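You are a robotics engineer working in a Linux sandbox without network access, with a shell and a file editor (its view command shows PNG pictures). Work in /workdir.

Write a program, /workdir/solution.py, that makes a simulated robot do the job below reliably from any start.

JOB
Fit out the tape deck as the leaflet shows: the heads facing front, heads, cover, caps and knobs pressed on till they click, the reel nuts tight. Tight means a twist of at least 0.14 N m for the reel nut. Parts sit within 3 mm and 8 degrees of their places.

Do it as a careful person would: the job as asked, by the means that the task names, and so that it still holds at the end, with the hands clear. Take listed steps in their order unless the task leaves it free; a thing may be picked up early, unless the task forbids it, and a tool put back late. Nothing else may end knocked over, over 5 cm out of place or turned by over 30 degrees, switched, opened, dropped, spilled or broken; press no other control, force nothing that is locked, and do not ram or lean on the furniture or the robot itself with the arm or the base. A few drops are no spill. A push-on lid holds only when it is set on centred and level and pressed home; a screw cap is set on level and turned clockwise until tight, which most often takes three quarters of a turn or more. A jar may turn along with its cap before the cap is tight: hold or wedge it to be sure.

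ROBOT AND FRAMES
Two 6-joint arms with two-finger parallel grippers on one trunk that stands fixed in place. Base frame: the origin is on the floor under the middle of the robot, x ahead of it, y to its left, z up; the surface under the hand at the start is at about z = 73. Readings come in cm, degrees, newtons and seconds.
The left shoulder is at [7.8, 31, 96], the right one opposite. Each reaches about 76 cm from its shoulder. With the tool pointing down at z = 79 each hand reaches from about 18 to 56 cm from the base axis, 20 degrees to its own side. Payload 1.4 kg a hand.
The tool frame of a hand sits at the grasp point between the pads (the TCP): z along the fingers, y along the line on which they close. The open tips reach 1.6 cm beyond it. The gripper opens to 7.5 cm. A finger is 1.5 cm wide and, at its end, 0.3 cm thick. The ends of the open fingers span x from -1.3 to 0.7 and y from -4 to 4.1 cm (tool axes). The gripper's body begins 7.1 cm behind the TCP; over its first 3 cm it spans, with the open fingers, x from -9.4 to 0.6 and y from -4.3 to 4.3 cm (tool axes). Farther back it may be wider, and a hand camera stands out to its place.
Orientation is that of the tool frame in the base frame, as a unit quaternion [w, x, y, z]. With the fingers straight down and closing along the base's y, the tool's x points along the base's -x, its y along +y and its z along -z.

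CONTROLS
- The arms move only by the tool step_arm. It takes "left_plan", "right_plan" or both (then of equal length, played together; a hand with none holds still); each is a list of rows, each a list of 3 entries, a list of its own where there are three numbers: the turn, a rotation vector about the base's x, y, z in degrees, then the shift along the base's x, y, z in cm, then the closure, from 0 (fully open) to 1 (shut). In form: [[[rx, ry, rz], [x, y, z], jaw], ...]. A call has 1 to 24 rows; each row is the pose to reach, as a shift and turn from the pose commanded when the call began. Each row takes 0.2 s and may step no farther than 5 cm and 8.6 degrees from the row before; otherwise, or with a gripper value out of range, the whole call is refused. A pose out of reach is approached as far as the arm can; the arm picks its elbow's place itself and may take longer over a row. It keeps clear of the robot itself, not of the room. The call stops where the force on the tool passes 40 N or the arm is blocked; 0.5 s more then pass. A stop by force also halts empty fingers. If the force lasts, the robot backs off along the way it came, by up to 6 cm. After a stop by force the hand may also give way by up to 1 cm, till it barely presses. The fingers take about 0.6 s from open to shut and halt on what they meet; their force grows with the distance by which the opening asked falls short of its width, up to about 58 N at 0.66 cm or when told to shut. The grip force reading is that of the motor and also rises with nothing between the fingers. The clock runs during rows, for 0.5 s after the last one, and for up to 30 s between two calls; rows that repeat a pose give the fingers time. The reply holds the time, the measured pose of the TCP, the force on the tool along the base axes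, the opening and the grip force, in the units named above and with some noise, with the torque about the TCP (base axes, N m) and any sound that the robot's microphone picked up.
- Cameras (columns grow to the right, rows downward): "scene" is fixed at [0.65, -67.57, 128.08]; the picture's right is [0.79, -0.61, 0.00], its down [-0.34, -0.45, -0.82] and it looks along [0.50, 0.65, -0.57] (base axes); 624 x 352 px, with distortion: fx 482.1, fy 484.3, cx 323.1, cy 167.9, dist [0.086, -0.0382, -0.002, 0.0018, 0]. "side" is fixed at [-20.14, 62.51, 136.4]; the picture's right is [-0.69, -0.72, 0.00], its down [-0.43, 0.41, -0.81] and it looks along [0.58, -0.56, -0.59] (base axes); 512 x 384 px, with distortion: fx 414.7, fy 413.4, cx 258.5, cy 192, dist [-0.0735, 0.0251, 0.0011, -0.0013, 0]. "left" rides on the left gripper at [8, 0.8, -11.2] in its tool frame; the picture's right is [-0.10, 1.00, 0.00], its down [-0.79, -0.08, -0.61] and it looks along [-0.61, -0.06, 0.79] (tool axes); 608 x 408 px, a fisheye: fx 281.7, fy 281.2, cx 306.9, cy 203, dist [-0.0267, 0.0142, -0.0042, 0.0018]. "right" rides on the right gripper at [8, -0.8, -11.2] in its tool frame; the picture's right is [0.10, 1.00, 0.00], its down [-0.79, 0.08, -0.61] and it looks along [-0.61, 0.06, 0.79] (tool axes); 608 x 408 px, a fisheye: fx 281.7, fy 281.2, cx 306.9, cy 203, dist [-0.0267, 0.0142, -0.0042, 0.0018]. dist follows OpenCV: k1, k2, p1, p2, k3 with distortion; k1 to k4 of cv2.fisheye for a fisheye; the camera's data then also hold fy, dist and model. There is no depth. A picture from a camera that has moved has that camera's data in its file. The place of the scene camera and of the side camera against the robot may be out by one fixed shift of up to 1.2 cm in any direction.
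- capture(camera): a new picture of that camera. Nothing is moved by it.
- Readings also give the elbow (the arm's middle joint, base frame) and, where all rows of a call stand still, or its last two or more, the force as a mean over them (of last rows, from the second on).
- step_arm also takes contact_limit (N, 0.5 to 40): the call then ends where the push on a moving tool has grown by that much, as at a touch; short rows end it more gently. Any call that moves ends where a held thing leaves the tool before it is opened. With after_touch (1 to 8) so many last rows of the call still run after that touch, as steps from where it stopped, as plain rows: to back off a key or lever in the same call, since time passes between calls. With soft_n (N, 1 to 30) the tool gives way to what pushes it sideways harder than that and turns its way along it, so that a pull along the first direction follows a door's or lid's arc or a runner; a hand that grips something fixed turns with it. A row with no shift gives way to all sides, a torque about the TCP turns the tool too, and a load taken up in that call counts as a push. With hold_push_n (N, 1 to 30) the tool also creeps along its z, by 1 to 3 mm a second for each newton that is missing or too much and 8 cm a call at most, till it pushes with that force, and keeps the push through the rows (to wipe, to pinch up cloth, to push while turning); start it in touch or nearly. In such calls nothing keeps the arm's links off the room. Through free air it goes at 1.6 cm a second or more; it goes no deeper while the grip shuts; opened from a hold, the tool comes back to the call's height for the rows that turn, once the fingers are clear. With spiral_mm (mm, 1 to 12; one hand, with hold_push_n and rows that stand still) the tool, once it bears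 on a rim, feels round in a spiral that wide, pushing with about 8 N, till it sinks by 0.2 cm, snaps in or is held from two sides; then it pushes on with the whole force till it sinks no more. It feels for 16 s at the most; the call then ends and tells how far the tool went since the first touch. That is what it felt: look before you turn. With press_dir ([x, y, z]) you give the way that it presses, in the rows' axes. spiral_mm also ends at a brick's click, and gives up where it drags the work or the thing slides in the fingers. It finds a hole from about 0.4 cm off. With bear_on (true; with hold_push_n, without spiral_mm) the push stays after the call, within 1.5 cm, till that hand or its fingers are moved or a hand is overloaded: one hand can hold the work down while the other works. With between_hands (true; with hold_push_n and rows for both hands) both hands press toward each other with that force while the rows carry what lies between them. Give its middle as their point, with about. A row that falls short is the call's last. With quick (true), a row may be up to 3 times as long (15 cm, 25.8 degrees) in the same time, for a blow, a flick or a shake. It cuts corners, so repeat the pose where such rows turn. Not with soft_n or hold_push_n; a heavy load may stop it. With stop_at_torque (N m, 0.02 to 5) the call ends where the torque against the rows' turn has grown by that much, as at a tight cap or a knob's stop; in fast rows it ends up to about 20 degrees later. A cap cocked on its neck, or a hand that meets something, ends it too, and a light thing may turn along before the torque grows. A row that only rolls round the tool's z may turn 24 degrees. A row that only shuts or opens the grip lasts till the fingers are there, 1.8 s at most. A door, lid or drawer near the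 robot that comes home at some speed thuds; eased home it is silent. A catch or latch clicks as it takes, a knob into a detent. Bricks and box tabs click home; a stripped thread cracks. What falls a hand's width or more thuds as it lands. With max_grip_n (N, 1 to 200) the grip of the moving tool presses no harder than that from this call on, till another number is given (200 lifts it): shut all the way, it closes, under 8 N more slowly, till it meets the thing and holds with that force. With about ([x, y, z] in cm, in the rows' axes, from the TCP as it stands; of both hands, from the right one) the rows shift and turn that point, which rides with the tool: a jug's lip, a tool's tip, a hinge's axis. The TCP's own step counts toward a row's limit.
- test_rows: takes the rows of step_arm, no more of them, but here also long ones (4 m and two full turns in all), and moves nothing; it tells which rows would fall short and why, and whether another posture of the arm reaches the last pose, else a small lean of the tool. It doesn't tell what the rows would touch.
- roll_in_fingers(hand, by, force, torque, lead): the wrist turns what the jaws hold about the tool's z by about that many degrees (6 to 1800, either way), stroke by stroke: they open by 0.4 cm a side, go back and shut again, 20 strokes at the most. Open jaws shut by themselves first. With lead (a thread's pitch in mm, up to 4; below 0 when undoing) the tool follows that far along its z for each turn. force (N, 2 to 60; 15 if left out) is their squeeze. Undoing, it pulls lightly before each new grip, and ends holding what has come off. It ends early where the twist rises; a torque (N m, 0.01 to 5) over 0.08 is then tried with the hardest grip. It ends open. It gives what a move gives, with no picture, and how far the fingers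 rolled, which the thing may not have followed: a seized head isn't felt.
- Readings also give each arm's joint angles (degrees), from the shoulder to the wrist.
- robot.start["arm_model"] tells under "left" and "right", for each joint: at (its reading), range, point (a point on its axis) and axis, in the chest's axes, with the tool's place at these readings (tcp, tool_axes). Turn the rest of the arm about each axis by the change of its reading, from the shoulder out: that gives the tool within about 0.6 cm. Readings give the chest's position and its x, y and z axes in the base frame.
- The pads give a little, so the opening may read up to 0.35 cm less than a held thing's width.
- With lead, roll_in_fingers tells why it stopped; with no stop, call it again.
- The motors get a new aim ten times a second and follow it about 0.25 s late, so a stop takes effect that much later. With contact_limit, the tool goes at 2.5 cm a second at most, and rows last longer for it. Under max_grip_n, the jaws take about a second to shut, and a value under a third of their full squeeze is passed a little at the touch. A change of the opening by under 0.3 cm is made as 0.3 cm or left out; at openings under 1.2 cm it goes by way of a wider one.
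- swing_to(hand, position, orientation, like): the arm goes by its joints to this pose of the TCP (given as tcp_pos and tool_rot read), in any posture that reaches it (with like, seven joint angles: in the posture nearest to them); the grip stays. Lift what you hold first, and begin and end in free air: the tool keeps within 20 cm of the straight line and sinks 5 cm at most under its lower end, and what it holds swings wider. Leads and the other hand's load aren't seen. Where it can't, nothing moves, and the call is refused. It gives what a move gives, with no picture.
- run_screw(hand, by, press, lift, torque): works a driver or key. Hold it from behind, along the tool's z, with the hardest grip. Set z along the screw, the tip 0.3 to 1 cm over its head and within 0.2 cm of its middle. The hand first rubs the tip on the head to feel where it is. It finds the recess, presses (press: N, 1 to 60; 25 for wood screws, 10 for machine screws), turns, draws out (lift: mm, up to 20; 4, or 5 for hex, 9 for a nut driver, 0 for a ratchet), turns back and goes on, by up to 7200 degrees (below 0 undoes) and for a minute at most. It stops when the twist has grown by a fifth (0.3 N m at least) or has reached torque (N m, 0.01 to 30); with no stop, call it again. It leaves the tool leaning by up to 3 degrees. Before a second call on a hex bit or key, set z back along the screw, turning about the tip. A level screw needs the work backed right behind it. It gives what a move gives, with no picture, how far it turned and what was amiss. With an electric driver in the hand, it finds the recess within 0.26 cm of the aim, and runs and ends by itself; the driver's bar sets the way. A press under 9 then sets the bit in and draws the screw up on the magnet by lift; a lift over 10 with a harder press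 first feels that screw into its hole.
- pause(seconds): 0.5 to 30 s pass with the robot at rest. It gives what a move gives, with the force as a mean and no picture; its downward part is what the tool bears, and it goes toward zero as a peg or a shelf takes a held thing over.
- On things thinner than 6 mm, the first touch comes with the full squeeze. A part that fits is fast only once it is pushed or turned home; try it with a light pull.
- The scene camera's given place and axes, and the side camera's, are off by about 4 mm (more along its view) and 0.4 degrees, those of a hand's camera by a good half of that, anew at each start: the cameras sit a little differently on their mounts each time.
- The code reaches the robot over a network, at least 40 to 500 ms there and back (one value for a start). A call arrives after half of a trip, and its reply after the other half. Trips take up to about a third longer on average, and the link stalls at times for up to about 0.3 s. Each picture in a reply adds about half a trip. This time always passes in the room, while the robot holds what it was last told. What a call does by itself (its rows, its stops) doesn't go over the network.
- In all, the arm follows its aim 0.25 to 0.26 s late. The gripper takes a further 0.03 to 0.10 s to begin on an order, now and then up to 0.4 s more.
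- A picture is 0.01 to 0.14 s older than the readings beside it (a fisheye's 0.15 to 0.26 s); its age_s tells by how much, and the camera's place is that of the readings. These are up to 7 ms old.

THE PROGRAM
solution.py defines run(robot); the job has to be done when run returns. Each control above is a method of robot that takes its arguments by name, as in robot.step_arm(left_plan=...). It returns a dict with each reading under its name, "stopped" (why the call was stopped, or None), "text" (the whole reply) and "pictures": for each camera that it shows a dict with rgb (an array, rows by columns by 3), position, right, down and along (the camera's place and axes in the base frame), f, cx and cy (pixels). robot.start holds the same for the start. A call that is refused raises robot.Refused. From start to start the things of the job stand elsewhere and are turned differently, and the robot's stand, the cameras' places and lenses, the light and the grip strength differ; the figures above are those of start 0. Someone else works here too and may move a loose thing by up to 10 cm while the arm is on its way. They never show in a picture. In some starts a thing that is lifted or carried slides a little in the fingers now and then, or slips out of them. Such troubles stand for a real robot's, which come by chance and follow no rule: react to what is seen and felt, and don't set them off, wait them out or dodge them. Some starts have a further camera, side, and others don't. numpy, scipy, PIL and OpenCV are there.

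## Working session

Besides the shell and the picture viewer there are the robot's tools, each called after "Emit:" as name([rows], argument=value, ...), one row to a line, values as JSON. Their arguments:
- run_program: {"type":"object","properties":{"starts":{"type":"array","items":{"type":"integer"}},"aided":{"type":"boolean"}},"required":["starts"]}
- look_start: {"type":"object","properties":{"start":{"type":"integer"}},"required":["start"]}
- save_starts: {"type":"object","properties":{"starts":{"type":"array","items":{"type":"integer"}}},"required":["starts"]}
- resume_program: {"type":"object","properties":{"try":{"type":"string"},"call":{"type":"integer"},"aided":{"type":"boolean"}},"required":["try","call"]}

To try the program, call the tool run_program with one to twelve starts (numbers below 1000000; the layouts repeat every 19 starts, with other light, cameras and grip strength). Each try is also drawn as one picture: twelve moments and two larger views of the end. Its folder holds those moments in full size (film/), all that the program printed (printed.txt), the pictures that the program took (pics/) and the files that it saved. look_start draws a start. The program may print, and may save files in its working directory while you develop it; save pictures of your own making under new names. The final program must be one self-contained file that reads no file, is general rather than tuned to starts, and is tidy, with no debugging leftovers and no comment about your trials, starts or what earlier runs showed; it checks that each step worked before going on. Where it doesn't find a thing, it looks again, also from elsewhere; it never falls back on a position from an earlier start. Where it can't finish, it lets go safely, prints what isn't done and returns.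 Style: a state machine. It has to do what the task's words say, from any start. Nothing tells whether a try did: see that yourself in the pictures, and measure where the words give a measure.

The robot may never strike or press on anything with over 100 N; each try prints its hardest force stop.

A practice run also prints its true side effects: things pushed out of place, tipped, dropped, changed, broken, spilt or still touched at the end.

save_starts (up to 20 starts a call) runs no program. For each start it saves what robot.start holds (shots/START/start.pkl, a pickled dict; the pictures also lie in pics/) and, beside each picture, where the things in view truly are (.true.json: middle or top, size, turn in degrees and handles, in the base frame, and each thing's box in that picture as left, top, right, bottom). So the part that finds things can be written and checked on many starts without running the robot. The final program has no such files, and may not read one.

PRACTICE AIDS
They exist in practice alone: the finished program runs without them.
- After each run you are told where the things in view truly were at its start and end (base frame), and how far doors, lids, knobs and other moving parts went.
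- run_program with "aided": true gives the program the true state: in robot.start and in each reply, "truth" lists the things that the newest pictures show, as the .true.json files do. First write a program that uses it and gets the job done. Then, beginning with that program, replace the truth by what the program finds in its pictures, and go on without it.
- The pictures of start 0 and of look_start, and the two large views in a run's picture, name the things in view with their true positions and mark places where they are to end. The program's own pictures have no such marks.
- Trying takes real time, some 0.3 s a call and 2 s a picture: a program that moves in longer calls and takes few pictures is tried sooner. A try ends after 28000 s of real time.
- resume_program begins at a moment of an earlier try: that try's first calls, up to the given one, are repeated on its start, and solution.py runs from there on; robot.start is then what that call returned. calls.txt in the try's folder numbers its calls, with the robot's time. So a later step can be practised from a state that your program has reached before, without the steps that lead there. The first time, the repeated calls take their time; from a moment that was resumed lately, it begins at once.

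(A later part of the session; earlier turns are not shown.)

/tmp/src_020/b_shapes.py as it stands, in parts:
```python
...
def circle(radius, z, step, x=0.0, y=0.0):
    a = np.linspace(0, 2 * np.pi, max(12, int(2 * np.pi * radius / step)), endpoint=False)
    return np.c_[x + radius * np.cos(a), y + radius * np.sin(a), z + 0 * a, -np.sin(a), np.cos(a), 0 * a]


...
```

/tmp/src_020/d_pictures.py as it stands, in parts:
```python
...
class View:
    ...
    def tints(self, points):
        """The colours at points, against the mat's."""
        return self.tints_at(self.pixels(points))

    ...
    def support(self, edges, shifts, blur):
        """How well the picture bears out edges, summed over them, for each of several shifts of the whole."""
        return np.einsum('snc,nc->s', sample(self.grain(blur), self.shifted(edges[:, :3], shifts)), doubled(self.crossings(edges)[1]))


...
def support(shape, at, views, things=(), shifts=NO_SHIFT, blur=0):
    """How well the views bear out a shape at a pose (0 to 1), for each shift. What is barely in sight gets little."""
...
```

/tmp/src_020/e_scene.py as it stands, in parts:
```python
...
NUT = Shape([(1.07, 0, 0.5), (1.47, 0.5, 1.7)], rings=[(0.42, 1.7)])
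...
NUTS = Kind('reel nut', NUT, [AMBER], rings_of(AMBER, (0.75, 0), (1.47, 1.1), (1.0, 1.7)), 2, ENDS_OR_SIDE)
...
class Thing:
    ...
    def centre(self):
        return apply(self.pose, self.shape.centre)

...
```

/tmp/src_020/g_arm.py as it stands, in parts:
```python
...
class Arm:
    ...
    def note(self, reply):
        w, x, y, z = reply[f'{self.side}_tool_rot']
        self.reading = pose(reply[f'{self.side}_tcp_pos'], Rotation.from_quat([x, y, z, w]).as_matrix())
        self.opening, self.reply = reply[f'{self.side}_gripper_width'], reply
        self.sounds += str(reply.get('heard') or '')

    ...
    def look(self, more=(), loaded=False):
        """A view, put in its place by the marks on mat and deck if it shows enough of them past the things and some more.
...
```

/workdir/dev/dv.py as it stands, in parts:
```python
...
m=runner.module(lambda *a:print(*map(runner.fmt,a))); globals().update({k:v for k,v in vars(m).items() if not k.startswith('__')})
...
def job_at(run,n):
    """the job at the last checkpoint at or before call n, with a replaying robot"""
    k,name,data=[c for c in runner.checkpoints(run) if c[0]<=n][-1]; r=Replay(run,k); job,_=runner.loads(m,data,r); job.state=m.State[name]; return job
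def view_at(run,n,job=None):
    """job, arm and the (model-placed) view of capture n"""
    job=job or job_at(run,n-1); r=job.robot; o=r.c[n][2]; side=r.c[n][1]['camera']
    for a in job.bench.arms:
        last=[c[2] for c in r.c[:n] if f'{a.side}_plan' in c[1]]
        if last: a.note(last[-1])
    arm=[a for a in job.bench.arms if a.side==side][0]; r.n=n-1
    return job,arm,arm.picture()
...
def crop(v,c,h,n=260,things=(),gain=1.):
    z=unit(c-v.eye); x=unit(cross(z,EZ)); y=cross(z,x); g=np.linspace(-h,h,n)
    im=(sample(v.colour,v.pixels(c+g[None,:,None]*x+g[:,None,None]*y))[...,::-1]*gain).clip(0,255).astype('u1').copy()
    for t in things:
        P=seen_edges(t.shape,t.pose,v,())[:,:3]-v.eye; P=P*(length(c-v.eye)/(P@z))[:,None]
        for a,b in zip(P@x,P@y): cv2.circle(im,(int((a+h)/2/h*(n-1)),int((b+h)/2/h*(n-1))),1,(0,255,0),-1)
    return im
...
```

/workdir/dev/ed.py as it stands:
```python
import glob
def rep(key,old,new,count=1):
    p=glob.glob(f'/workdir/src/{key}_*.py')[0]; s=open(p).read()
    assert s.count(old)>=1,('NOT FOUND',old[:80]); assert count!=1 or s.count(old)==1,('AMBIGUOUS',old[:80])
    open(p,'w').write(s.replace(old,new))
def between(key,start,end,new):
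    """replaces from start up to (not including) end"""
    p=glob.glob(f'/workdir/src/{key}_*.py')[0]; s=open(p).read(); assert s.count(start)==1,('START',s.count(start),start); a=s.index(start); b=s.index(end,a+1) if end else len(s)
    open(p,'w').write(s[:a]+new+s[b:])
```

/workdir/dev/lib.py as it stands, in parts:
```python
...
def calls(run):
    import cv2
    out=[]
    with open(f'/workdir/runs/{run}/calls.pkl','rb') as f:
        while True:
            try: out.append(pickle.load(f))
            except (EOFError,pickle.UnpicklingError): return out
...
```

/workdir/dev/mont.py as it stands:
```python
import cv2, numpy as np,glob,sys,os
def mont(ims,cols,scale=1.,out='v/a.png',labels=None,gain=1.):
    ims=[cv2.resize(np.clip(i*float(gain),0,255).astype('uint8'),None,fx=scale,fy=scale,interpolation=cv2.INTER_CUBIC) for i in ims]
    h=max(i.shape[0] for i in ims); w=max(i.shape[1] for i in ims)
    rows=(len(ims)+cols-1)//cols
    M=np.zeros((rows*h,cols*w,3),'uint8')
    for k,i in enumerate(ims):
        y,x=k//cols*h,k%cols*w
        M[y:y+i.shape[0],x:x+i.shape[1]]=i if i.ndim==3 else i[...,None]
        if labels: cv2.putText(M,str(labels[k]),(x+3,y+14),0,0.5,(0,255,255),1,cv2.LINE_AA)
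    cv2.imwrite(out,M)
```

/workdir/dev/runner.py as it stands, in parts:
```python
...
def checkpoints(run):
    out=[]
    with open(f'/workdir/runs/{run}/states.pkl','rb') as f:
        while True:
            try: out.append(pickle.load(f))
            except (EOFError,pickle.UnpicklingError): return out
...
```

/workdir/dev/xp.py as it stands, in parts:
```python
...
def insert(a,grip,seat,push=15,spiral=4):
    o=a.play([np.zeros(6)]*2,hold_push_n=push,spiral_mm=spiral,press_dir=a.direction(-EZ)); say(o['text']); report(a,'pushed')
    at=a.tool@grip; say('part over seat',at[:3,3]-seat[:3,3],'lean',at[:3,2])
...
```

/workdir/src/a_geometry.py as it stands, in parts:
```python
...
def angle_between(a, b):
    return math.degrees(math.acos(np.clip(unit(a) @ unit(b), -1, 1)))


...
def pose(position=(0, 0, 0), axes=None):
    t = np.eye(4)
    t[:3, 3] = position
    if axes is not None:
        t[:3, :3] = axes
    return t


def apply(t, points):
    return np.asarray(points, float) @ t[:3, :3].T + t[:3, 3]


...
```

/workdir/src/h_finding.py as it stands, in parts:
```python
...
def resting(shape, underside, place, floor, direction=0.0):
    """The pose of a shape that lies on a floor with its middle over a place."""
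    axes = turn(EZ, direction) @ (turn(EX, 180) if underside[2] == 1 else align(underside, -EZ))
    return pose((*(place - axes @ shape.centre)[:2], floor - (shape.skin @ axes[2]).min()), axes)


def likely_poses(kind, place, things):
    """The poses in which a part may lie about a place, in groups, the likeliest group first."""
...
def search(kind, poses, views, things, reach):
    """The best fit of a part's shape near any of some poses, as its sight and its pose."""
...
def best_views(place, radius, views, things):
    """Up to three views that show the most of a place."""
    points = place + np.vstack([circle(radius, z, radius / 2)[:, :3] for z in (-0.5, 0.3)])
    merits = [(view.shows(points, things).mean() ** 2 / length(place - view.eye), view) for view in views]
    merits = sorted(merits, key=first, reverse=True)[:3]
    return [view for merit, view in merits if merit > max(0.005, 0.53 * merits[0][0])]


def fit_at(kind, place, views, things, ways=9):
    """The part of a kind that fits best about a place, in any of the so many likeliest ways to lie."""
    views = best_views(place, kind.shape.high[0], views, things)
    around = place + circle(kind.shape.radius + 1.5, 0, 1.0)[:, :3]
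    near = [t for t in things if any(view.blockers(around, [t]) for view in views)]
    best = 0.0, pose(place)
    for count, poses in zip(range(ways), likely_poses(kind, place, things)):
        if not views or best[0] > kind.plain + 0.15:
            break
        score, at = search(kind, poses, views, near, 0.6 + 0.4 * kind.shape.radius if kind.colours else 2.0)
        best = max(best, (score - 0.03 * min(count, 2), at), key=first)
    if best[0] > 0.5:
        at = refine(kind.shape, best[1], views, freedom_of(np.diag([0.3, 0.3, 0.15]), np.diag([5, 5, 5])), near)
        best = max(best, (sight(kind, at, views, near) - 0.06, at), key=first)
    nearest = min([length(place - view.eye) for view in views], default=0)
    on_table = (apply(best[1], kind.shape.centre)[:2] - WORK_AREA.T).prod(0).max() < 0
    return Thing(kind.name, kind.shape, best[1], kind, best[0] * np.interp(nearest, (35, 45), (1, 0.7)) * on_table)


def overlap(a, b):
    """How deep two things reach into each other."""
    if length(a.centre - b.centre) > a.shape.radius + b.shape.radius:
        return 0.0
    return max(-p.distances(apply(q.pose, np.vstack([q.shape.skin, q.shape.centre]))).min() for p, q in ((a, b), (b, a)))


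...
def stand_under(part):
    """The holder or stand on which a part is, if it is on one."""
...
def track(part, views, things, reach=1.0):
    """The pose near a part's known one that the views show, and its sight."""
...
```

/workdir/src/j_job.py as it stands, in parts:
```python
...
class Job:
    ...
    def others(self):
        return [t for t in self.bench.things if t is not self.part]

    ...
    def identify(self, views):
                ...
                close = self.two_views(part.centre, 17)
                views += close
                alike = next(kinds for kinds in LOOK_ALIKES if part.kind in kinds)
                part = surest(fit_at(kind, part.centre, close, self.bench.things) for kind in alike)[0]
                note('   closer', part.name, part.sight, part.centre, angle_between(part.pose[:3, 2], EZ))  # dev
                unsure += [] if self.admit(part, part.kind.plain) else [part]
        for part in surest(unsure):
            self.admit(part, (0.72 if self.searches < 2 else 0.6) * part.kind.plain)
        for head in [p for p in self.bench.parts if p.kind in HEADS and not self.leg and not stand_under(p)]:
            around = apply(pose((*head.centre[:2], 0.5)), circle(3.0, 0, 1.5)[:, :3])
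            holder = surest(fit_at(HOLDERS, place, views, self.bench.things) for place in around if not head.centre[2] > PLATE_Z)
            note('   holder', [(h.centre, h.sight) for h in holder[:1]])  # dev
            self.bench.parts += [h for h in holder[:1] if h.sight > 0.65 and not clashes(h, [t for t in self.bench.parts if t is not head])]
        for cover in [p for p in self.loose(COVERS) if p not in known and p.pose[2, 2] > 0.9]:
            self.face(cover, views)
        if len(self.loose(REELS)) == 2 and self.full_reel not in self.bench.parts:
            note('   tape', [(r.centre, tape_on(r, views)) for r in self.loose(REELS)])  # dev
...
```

View /workdir/v/a.png

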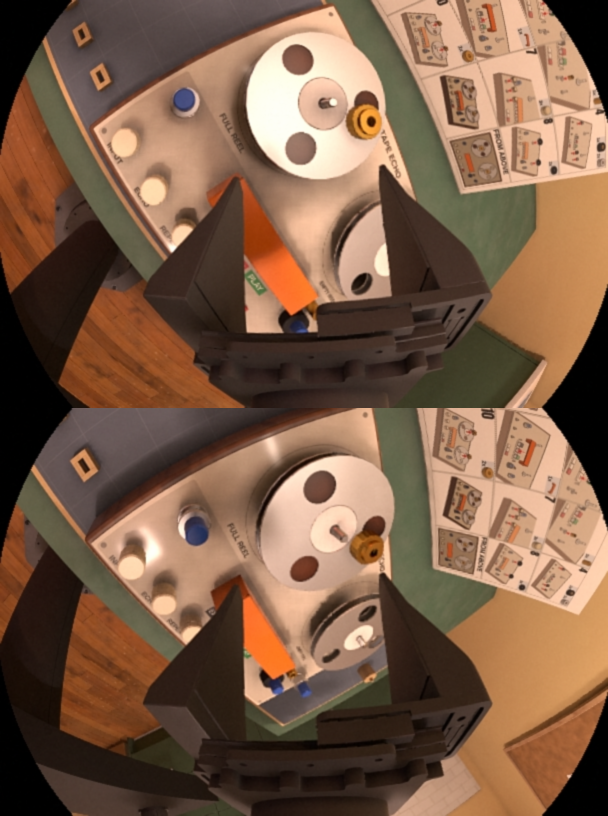

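```bash
cd /workdir/dev; sed -n 20,118p ../src/e_scene.py; python - <<'E'
import sys; sys.path.insert(0,'/workdir/dev')
from dv import *
run='020_start2019'
job=job_at(run,511)
V=[]
for n in (513,515):
    j,a,v=view_at(run,n,job); job.robot.n=n-1; V.append(a.look())
T=job.bench.things; place=np.array([-5.68,7.18,8.95]); ims=[]
for poses in likely_poses(NUTS,place,T):
    s,at=search(NUTS,poses,V,T,1.2); print(s,support(NUT,at,V,T),apply(at,NUT.centre).round(2),angle_between(at[:3,2],EZ))
    ims.append(np.vstack([crop(v,place,2.6,260,[Thing('n',NUT,at)]) for v in V]))
from PIL import Image; Image.fromarray(np.hstack(ims)[...,::-1]).save('/workdir/v/a.png')
E
```

```text
DECK = Shape(drums=[d for p, top in POSTS for d in ((0.65, 0, 0.4, *p), (0.3, 0.4, top, *p))]
             + [d for p in SPINDLES for d in ((1.2, 0, 0.3, *p), (0.38, 0.3, 4.7, *p))]
             + [(0.25, 0, 1.8, x, -5.2) for x in (-6, 6)],
             blocks=[(-17.6, 17.6, -13.1, 13.1, -5, -0.05), (-5.05, 5.05, -6.2, -4.2, 0, 0.79),
                     (-0.7, 5.3, -11.5, -10.1, 0, 0.6)], step=0.5)
POSTS_ONLY = Shape(DECK.drums, DECK.blocks[1:].reshape(-1, 6), step=5)
MAT = Shape(blocks=[(-MAT_OUTER[0], MAT_OUTER[0], -MAT_OUTER[1], MAT_OUTER[1], TABLE_Z, 0)], step=1.0)
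HOLDER = Shape(blocks=[(-1.2, 1.2, -0.8, 0.8, 0, 1.0)])
STAND = Shape([(1.6, 0, 3.2), (0.3, 3.2, 4.1)], step=0.6)
HEAD = Shape(drums=[(0.93, 0.15, 1.8, 0, -0.26)], blocks=[(-0.98, 0.98, -0.78, 0.78, 0, 1.96), (-0.6, 0.6, -0.2, 0.2, -0.65, 0)])
COVER = Shape(blocks=[(-6.68, 6.68, -1.59, 1.59, 3.0, 3.29), (-6.68, 6.68, 1.3, 1.59, 0, 3.0),
                      (-6.68, -5.3, -1.59, 1.3, 0, 3.0), (5.3, 6.68, -1.59, 1.3, 0, 3.0)], step=0.5)
SLEEVE = Shape([(0.66, 0, 2.2)], rings=[(0.32, 2.2)])
PINCH_ROLLER = Shape([(1.49, 0.1, 1.6)], rings=[(0.66, 1.6), (0.31, 1.6)])
GUIDE_ROLLER = Shape([(1.17, 0, 0.28), (0.87, 0.28, 1.32), (1.17, 1.32, 1.6)], rings=[(0.33, 0), (0.33, 1.6)])
CAP = Shape([(0.78, 0, 1.53)])
KNOB = Shape([(1.09, 0, 1.64)])
REEL_TABLE = Shape([(1.2, 0, 1.0), (2.7, 1.0, 1.6)], rings=[(0.42, 1.6)])
REEL = Shape([(6.3, 0, 0.1), (2.2, 0.1, 1.1), (6.3, 1.1, 1.2)], rings=[(2.16, 1.2), (0.42, 1.2)], step=0.6)
NUT = Shape([(1.07, 0, 0.5), (1.47, 0.5, 1.7)], rings=[(0.42, 1.7)])


# Colours as brightness, warmth and greenness against the mat's (logarithmic), each with its spread
TINTS = np.array([[1 / 3, 1 / 3, 1 / 3], [0.5, 0, -0.5], [-0.25, 0.5, -0.25]])
BLACK, CHROME = ((-0.4, 0.08, 0.01), (0.28, 0.08, 0.05)), ((0.6, 0.12, -0.01), (0.42, 0.16, 0.08))
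RED, GREEN = ((0.2, 0.55, -0.22), (0.4, 0.2, 0.09)), ((0.0, -0.04, 0.32), (0.35, 0.12, 0.1))
BLUE, CREAM = ((0.1, -0.33, -0.05), (0.4, 0.14, 0.06)), ((0.58, 0.17, 0.03), (0.3, 0.08, 0.05))
AMBER, BRASS = ((0.2, 0.57, 0.15), (0.45, 0.13, 0.06)), ((-0.2, 0.48, 0.13), (0.5, 0.17, 0.07))
ORANGE, WOOD = ((0.15, 0.8, 0.1), (0.4, 0.16, 0.08)), ((0.35, 0.38, 0.05), (0.4, 0.11, 0.06))
SILVER, TAPE = ((0.5, 0.17, 0.02), (0.3, 0.09, 0.05)), ((-0.3, 0.4, -0.02), (0.35, 0.12, 0.06))
RUBBER, MIRROR = ((-0.6, 0.07, 0.0), (0.24, 0.08, 0.05)), ((0.55, 0.06, 0.0), (0.6, 0.13, 0.06))
GREY_BLACK, SHADE = ((-0.22, 0.04, 0.01), (0.3, 0.08, 0.05)), ((-0.6, 0.1, 0.0), (0.5, 0.4, 0.15))
FLOOR_TINTS = {TABLE_Z: (0.1, 0.05, 0.09), 0.0: (0, 0, 0), PLATE_Z: (0.92, 0.12, 0.03)}


def painted(colour, *points):
    """Spots on a thing's surface: rows of a place, the colour there and that colour's spread."""
    points = np.vstack([np.reshape(p, (-1, np.shape(p)[-1]))[:, :3] for p in points])
    return np.c_[points, np.tile(np.ravel(colour), (len(points), 1))]


def rings_of(colour, *rings):
    return painted(colour, *[circle(radius, z, 2.0) for radius, z in rings])


def head_spots(colour):
    return np.vstack([painted(colour, grid((-0.6, 0, 0.6), (-0.4, 0.5), (0, 1.96)), grid((-0.98, 0.98), (-0.4, 0.4), (0.4, 1.0, 1.6)),
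                              grid((-0.6, 0, 0.6), (0.78,), (0.4, 1.6))),
                      painted(MIRROR, grid((-0.3, 0.3), (-1.15,), (0.5, 1.0, 1.5))),
                      painted(AMBER, grid((-0.3, 0.3), (-0.2, 0.2), (-0.4,)), grid((-0.6, 0.6), (0,), (-0.2, -0.45)))])


@dataclass(eq=False)
class Kind:
    """A sort of part: its shape, the colours on it, how many there are and the ways in which it can lie."""
    name: str
    shape: Shape
    colours: list  # those that stand out against the mat
    spots: np.ndarray
    count: int
    undersides: tuple  # the directions that may point down, the usual one first
    round: bool = True
    reversible: bool = False
    stand: Shape = None  # what it may be kept on
    stand_height: float = 0.0
    plain: float = 1.0  # the sight that leaves no doubt
    shading: float = 0.0  # by how much its sides are darker than its top
    mirrors: bool = False  # so that it has its colour only where it reflects what is above

    def spot_normals(self):
        return unit(np.array([self.shape.distances(self.spots[:, :3] + step) - self.shape.distances(self.spots[:, :3] - step)
                              for step in 0.1 * np.eye(3)]).T)


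ENDS_OR_SIDE = (-EZ, EZ, EX)
HEADS = [Kind(f'{name} head', HEAD, [colour] * (name != 'erase'), head_spots(colour), 1, (-EX, EX, EY, EZ, -EY),
              round=False, stand=HOLDER, stand_height=1.0, plain=0.95, shading=0.55)
         for name, colour in (('erase', GREY_BLACK), ('record', RED), ('play', GREEN))]
SLEEVES = Kind('capstan sleeve', SLEEVE, [BRASS], rings_of(BRASS, (0.5, 0), (0.66, 0.6), (0.66, 1.6), (0.5, 2.2)), 1, (-EZ, EX), reversible=True)
PINCH_ROLLERS = Kind('pinch roller', PINCH_ROLLER, [RUBBER, BRASS], np.vstack([rings_of(RUBBER, (1.1, 0.1), (1.49, 0.8), (1.1, 1.6)),
                                                              rings_of(BRASS, (0.5, 0.1), (0.5, 1.6))]), 1, (-EZ, EX), reversible=True)
GUIDE_ROLLERS = Kind('guide roller', GUIDE_ROLLER, [CHROME], np.vstack([rings_of(CHROME, (0.8, 0), (0.87, 0.6), (0.87, 1.0), (0.8, 1.6)),
                                                              rings_of(SHADE, (0.1, 0), (0.1, 1.6))[::2]]), 2, (-EZ, EX), reversible=True, mirrors=True)
CAPS = Kind('cap', CAP, [BLUE], np.vstack([rings_of(BLUE, (0.55, 0), (0.78, 0.8), (0.55, 1.53), (0.1, 1.53)), rings_of(SHADE, (0.1, 0))]), 3, ENDS_OR_SIDE)
KNOBS = Kind('knob', KNOB, [CREAM], np.vstack([rings_of(CREAM, (0.75, 0), (1.09, 0.8), (0.75, 1.64), (0.1, 1.64)), rings_of(SHADE, (0.1, 0))]), 3, ENDS_OR_SIDE)
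COVERS = Kind('cover', COVER, [ORANGE], painted(ORANGE, grid(spread(-6, 6, 2), (-1, 1), (3.0, 3.29)), grid(spread(-6, 6, 2), (1.3, 1.59), (1.5,)),
                                      grid((-6, 6), (-1.59,), (0.7, 1.5, 2.3))), 1, (-EZ, EZ, EY, -EY), round=False)
REEL_TABLES = Kind('reel table', REEL_TABLE, [BLACK], rings_of(BLACK, (0.9, 0), (2.2, 1.0), (1.2, 1.6), (2.2, 1.6)), 2, (-EZ, EZ, unit(np.array([1, 0, -1.5]))))
REELS = Kind('reel', REEL, [SILVER], rings_of(SILVER, (2.6, 0), (5.8, 0), (2.6, 1.2), (5.8, 1.2)), 2, (-EZ,), reversible=True, stand=STAND, stand_height=3.2)
NUTS = Kind('reel nut', NUT, [AMBER], rings_of(AMBER, (0.75, 0), (1.47, 1.1), (1.0, 1.7)), 2, ENDS_OR_SIDE)
HOLDERS = Kind('holder', HOLDER, [WOOD], painted(WOOD, grid((-0.95, 0, 0.95), (-0.55, 0.55), (1.0,)), grid((-0.6, 0.6), (-0.8, 0.8), (0.5,))), 3, (-EZ,), round=False)
# The kinds in groups that can be mistaken for one another, the plainest first
LOOK_ALIKES = [[REELS], [COVERS], [REEL_TABLES], [NUTS], [CAPS], [PINCH_ROLLERS], [KNOBS, GUIDE_ROLLERS], [SLEEVES], [HOLDERS], HEADS[:0:-1], HEADS[:1]]
KINDS = [kind for group in LOOK_ALIKES for kind in group]


@dataclass(eq=False)
   look left True [78 78] [136 138] [-.04 -.01 .02]
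   look left True [24 24] [148 149] [-.01 -.01 -.02]
0.9938600759492451 [0.49] [-5.87  7.16  8.95] 0.00011459665254114654
1.2274114951264745 [0.62] [-5.59  7.39  8.95] 179.99988540334746
0.6940543363428393 [0.29] [-5.64  7.    9.57] 89.99999999990999
```

View /workdir/v/a.png

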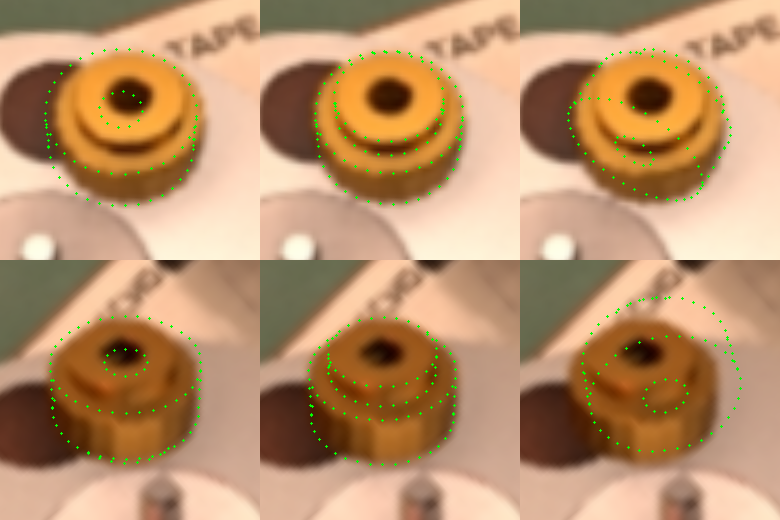

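```bash
cd /workdir; grep -a -H "found\|closer" runs/0[12]*/log.txt | grep -a " 1[78][0-9])\| 1[78][0-9]\.[0-9]*$" | cut -c1-220 | grep -av "doubtful" | head; grep -a -H "Slipped" runs/0[12]*/log.txt | cut -c1-150; sed -n 1,200p src/d_pictures.py | grep -n "def tints" -A12
```

```text
runs/013_start101/log.txt:  30    found ((reel (35.40 8.00 3.80) 1.26 1) (reel (-36.00 9.90 3.80) 0.55 0) (cover (40.10 -7.50 1.60) 1.36 0) (reel table (26.30 10.20 0.80) 1.41 0) (reel table (-23.90 12.00 0.80) 0.59 180)
runs/013_start101/log.txt: 534    found ((erase head (41.20 10.20 1.30) 0.83 180) (holder (-51.40 -10.90 -0.40) 0.62 0))
runs/018_start192/log.txt: 259    closer erase head 0.61 [14.5 -9.9 6.3] 177.97
runs/020_start2029/log.txt: 306    closer cover 1.06 [.38 -2.5 6.6] 180.00
runs/020_start2029/log.txt: 311    found ((cover [.43 -2.5 6.6] 1.02 180))
runs/020_start2029/log.txt: 334    closer cover 1.03 [.35 -2.5 6.6] 180.00
runs/020_start2029/log.txt: 339    found ((cover [.41 -2.5 6.6] 1.01 180))
runs/018_start179/log.txt: 198 !! TROUBLE Slipped('the reel table slipped out of the fingers')
runs/020_start2016/log.txt: 462 !! TROUBLE Slipped('the reel nut slipped out of the fingers')
runs/020_start2019/log.txt: 161 !! TROUBLE Slipped('the guide roller slipped out of the fingers')
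runs/020_start2029/log.txt: 272 !! TROUBLE Slipped('the cover slipped out of the fingers')
runs/020_start2030/log.txt: 587 !! TROUBLE Slipped('the reel nut slipped out of the fingers')
82:    def tints(self, points):
83-        """The colours at points, against the mat's."""
84-        return self.tints_at(self.pixels(points))
85-
86:    def tints_at(self, pixels):
87-        return np.log(sample(self.colour, pixels) + 10) @ TINTS.T - self.white
88-
89-    def shifted(self, points, shifts):
90-        """About where some points that lie close together show, for each of several shifts of them all."""
91-        middle = points.mean(0)
92-        return self.pixels(points) + (self.pixels(middle + shifts) - self.pixels(middle))[:, None]
93-
94-    def crossings(self, edges):
95-        """Where edges lie in the picture, and their directions there."""
96-        pixels = self.pixels(edges[:, :3])
97-        return pixels, unit(self.pixels(edges[:, :3] + 0.02 * edges[:, 3:6]) - pixels)
98-
```

```bash
cd /workdir/dev; cat > /tmp/e4.py <<'E'
import sys; sys.path.insert(0,'/workdir/dev')
from ed import *
rep('h','''def fit_at(kind, place, views, things, ways=9):
    """The part of a kind that fits best about a place, in any of the so many likeliest ways to lie."""''','''def fit_at(kind, place, views, things, ways=9, enough=0.15):
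    """The part of a kind that fits best about a place, in any of the so many likeliest ways to lie, till one is plainer than enough."""''')
rep('h',"best[0] > kind.plain + 0.15:","best[0] > kind.plain + enough:")
rep('h','''def overlap(a, b):''','''def true_way_up(part, views, things):
    """The pose of a part that may have tumbled, after trying every way in which it can lie."""
    shape, other = part.shape, fit_at(part.kind, part.centre, views, things, enough=np.inf)
    part = other if other.sight > part.sight + 0.08 else part
    if part.kind not in (CAPS, KNOBS) or abs(part.pose[2, 2]) < 0.95:
        return part.pose
    top = part.centre + shape.centre[2] * EZ
    bore, around = ([view.tints(top + circle(radius, 0, 0.1)[:, :3])[:, 0].mean() for view in best_views(top, 0.5, views, things)]
                    for radius in (0.12, 0.58))
    note('   bore', np.subtract(bore, around))  # dev
    return resting(shape, EZ if sum(bore) - sum(around) < -0.4 * len(bore) else -EZ, top, top[2] - shape.high[2])


def overlap(a, b):''')
rep('j','''        for head in [p for p in self.bench.parts if p.kind in HEADS and not self.leg''','''        for part in [p for p in self.bench.parts if self.leg and p not in known and p.kind not in (None, HOLDERS) and not stand_under(p)]:
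            part.pose = true_way_up(part, views, [t for t in self.bench.things if t is not part])
            note('   way up', part.name, angle_between(part.pose[:3, 2], EZ))  # dev
        for head in [p for p in self.bench.parts if p.kind in HEADS and not self.leg''')
E
python /tmp/e4.py; python - <<'E'
import sys; sys.path.insert(0,'/workdir/dev')
from dv import *
for run in ('020_start2019','020_start2016','020_start2025','020_start2022'):
    c=lib.calls(run)
    for k,name,data in runner.checkpoints(run):
        if name=='PICK':
            job=job_at(run,k)
            if job.part.kind in (CAPS,KNOBS,NUTS) and job.state.name=='PICK':
                n=next(i for i in range(k+1,k+9) if c[i][0]=='capture')
                m.note=lambda *a:None
                j,a,v=view_at(run,n,job); job.robot.n=n-1; v=a.look(); p=job.part
                p.pose,s=track(p,[v],job.others()); top=p.centre+p.shape.centre[2]*EZ
                b=[v.tints(top+circle(r,0,.1)[:,:3])[:,0].mean() for r in (.12,.58)]
                print(run[-4:],p.name,round(angle_between(p.pose[:3,2],EZ)),round(b[0]-b[1],2),end=' | ')
    print()
E
```

```text
2019 cap 0 -0.02 | 2019 cap 0 0.01 | 2019 cap 0 0.0 | 2019 knob 0 -0.0 | 2019 knob 0 -0.0 | 2019 knob 0 -0.01 | 2019 reel nut 0 -2.03 | 
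2016 cap 0 -0.0 | 2016 cap 0 -0.01 | 2016 cap 0 0.01 | 2016 knob 0 -0.0 | 2016 knob 0 -0.02 | 2016 knob 0 -0.01 | 2016 reel nut 0 -1.44 | 2016 reel nut 0 -1.52 | 2016 reel nut 0 -2.07 | 
2025 cap 0 0.04 | 2025 cap 0 -0.0 | 2025 cap 0 0.02 | 2025 knob 0 -0.01 | 2025 knob 0 -0.01 | 2025 knob 0 -0.01 | 2025 reel nut 0 -1.89 | 2025 reel nut 0 -2.09 | 
2022 cap 0 0.02 | 2022 cap 0 0.04 | 2022 cap 0 0.01 | 2022 knob 0 -0.02 | 2022 knob 0 -0.02 | 2022 knob 0 -0.01 | 2022 knob 0 -0.01 | 
```

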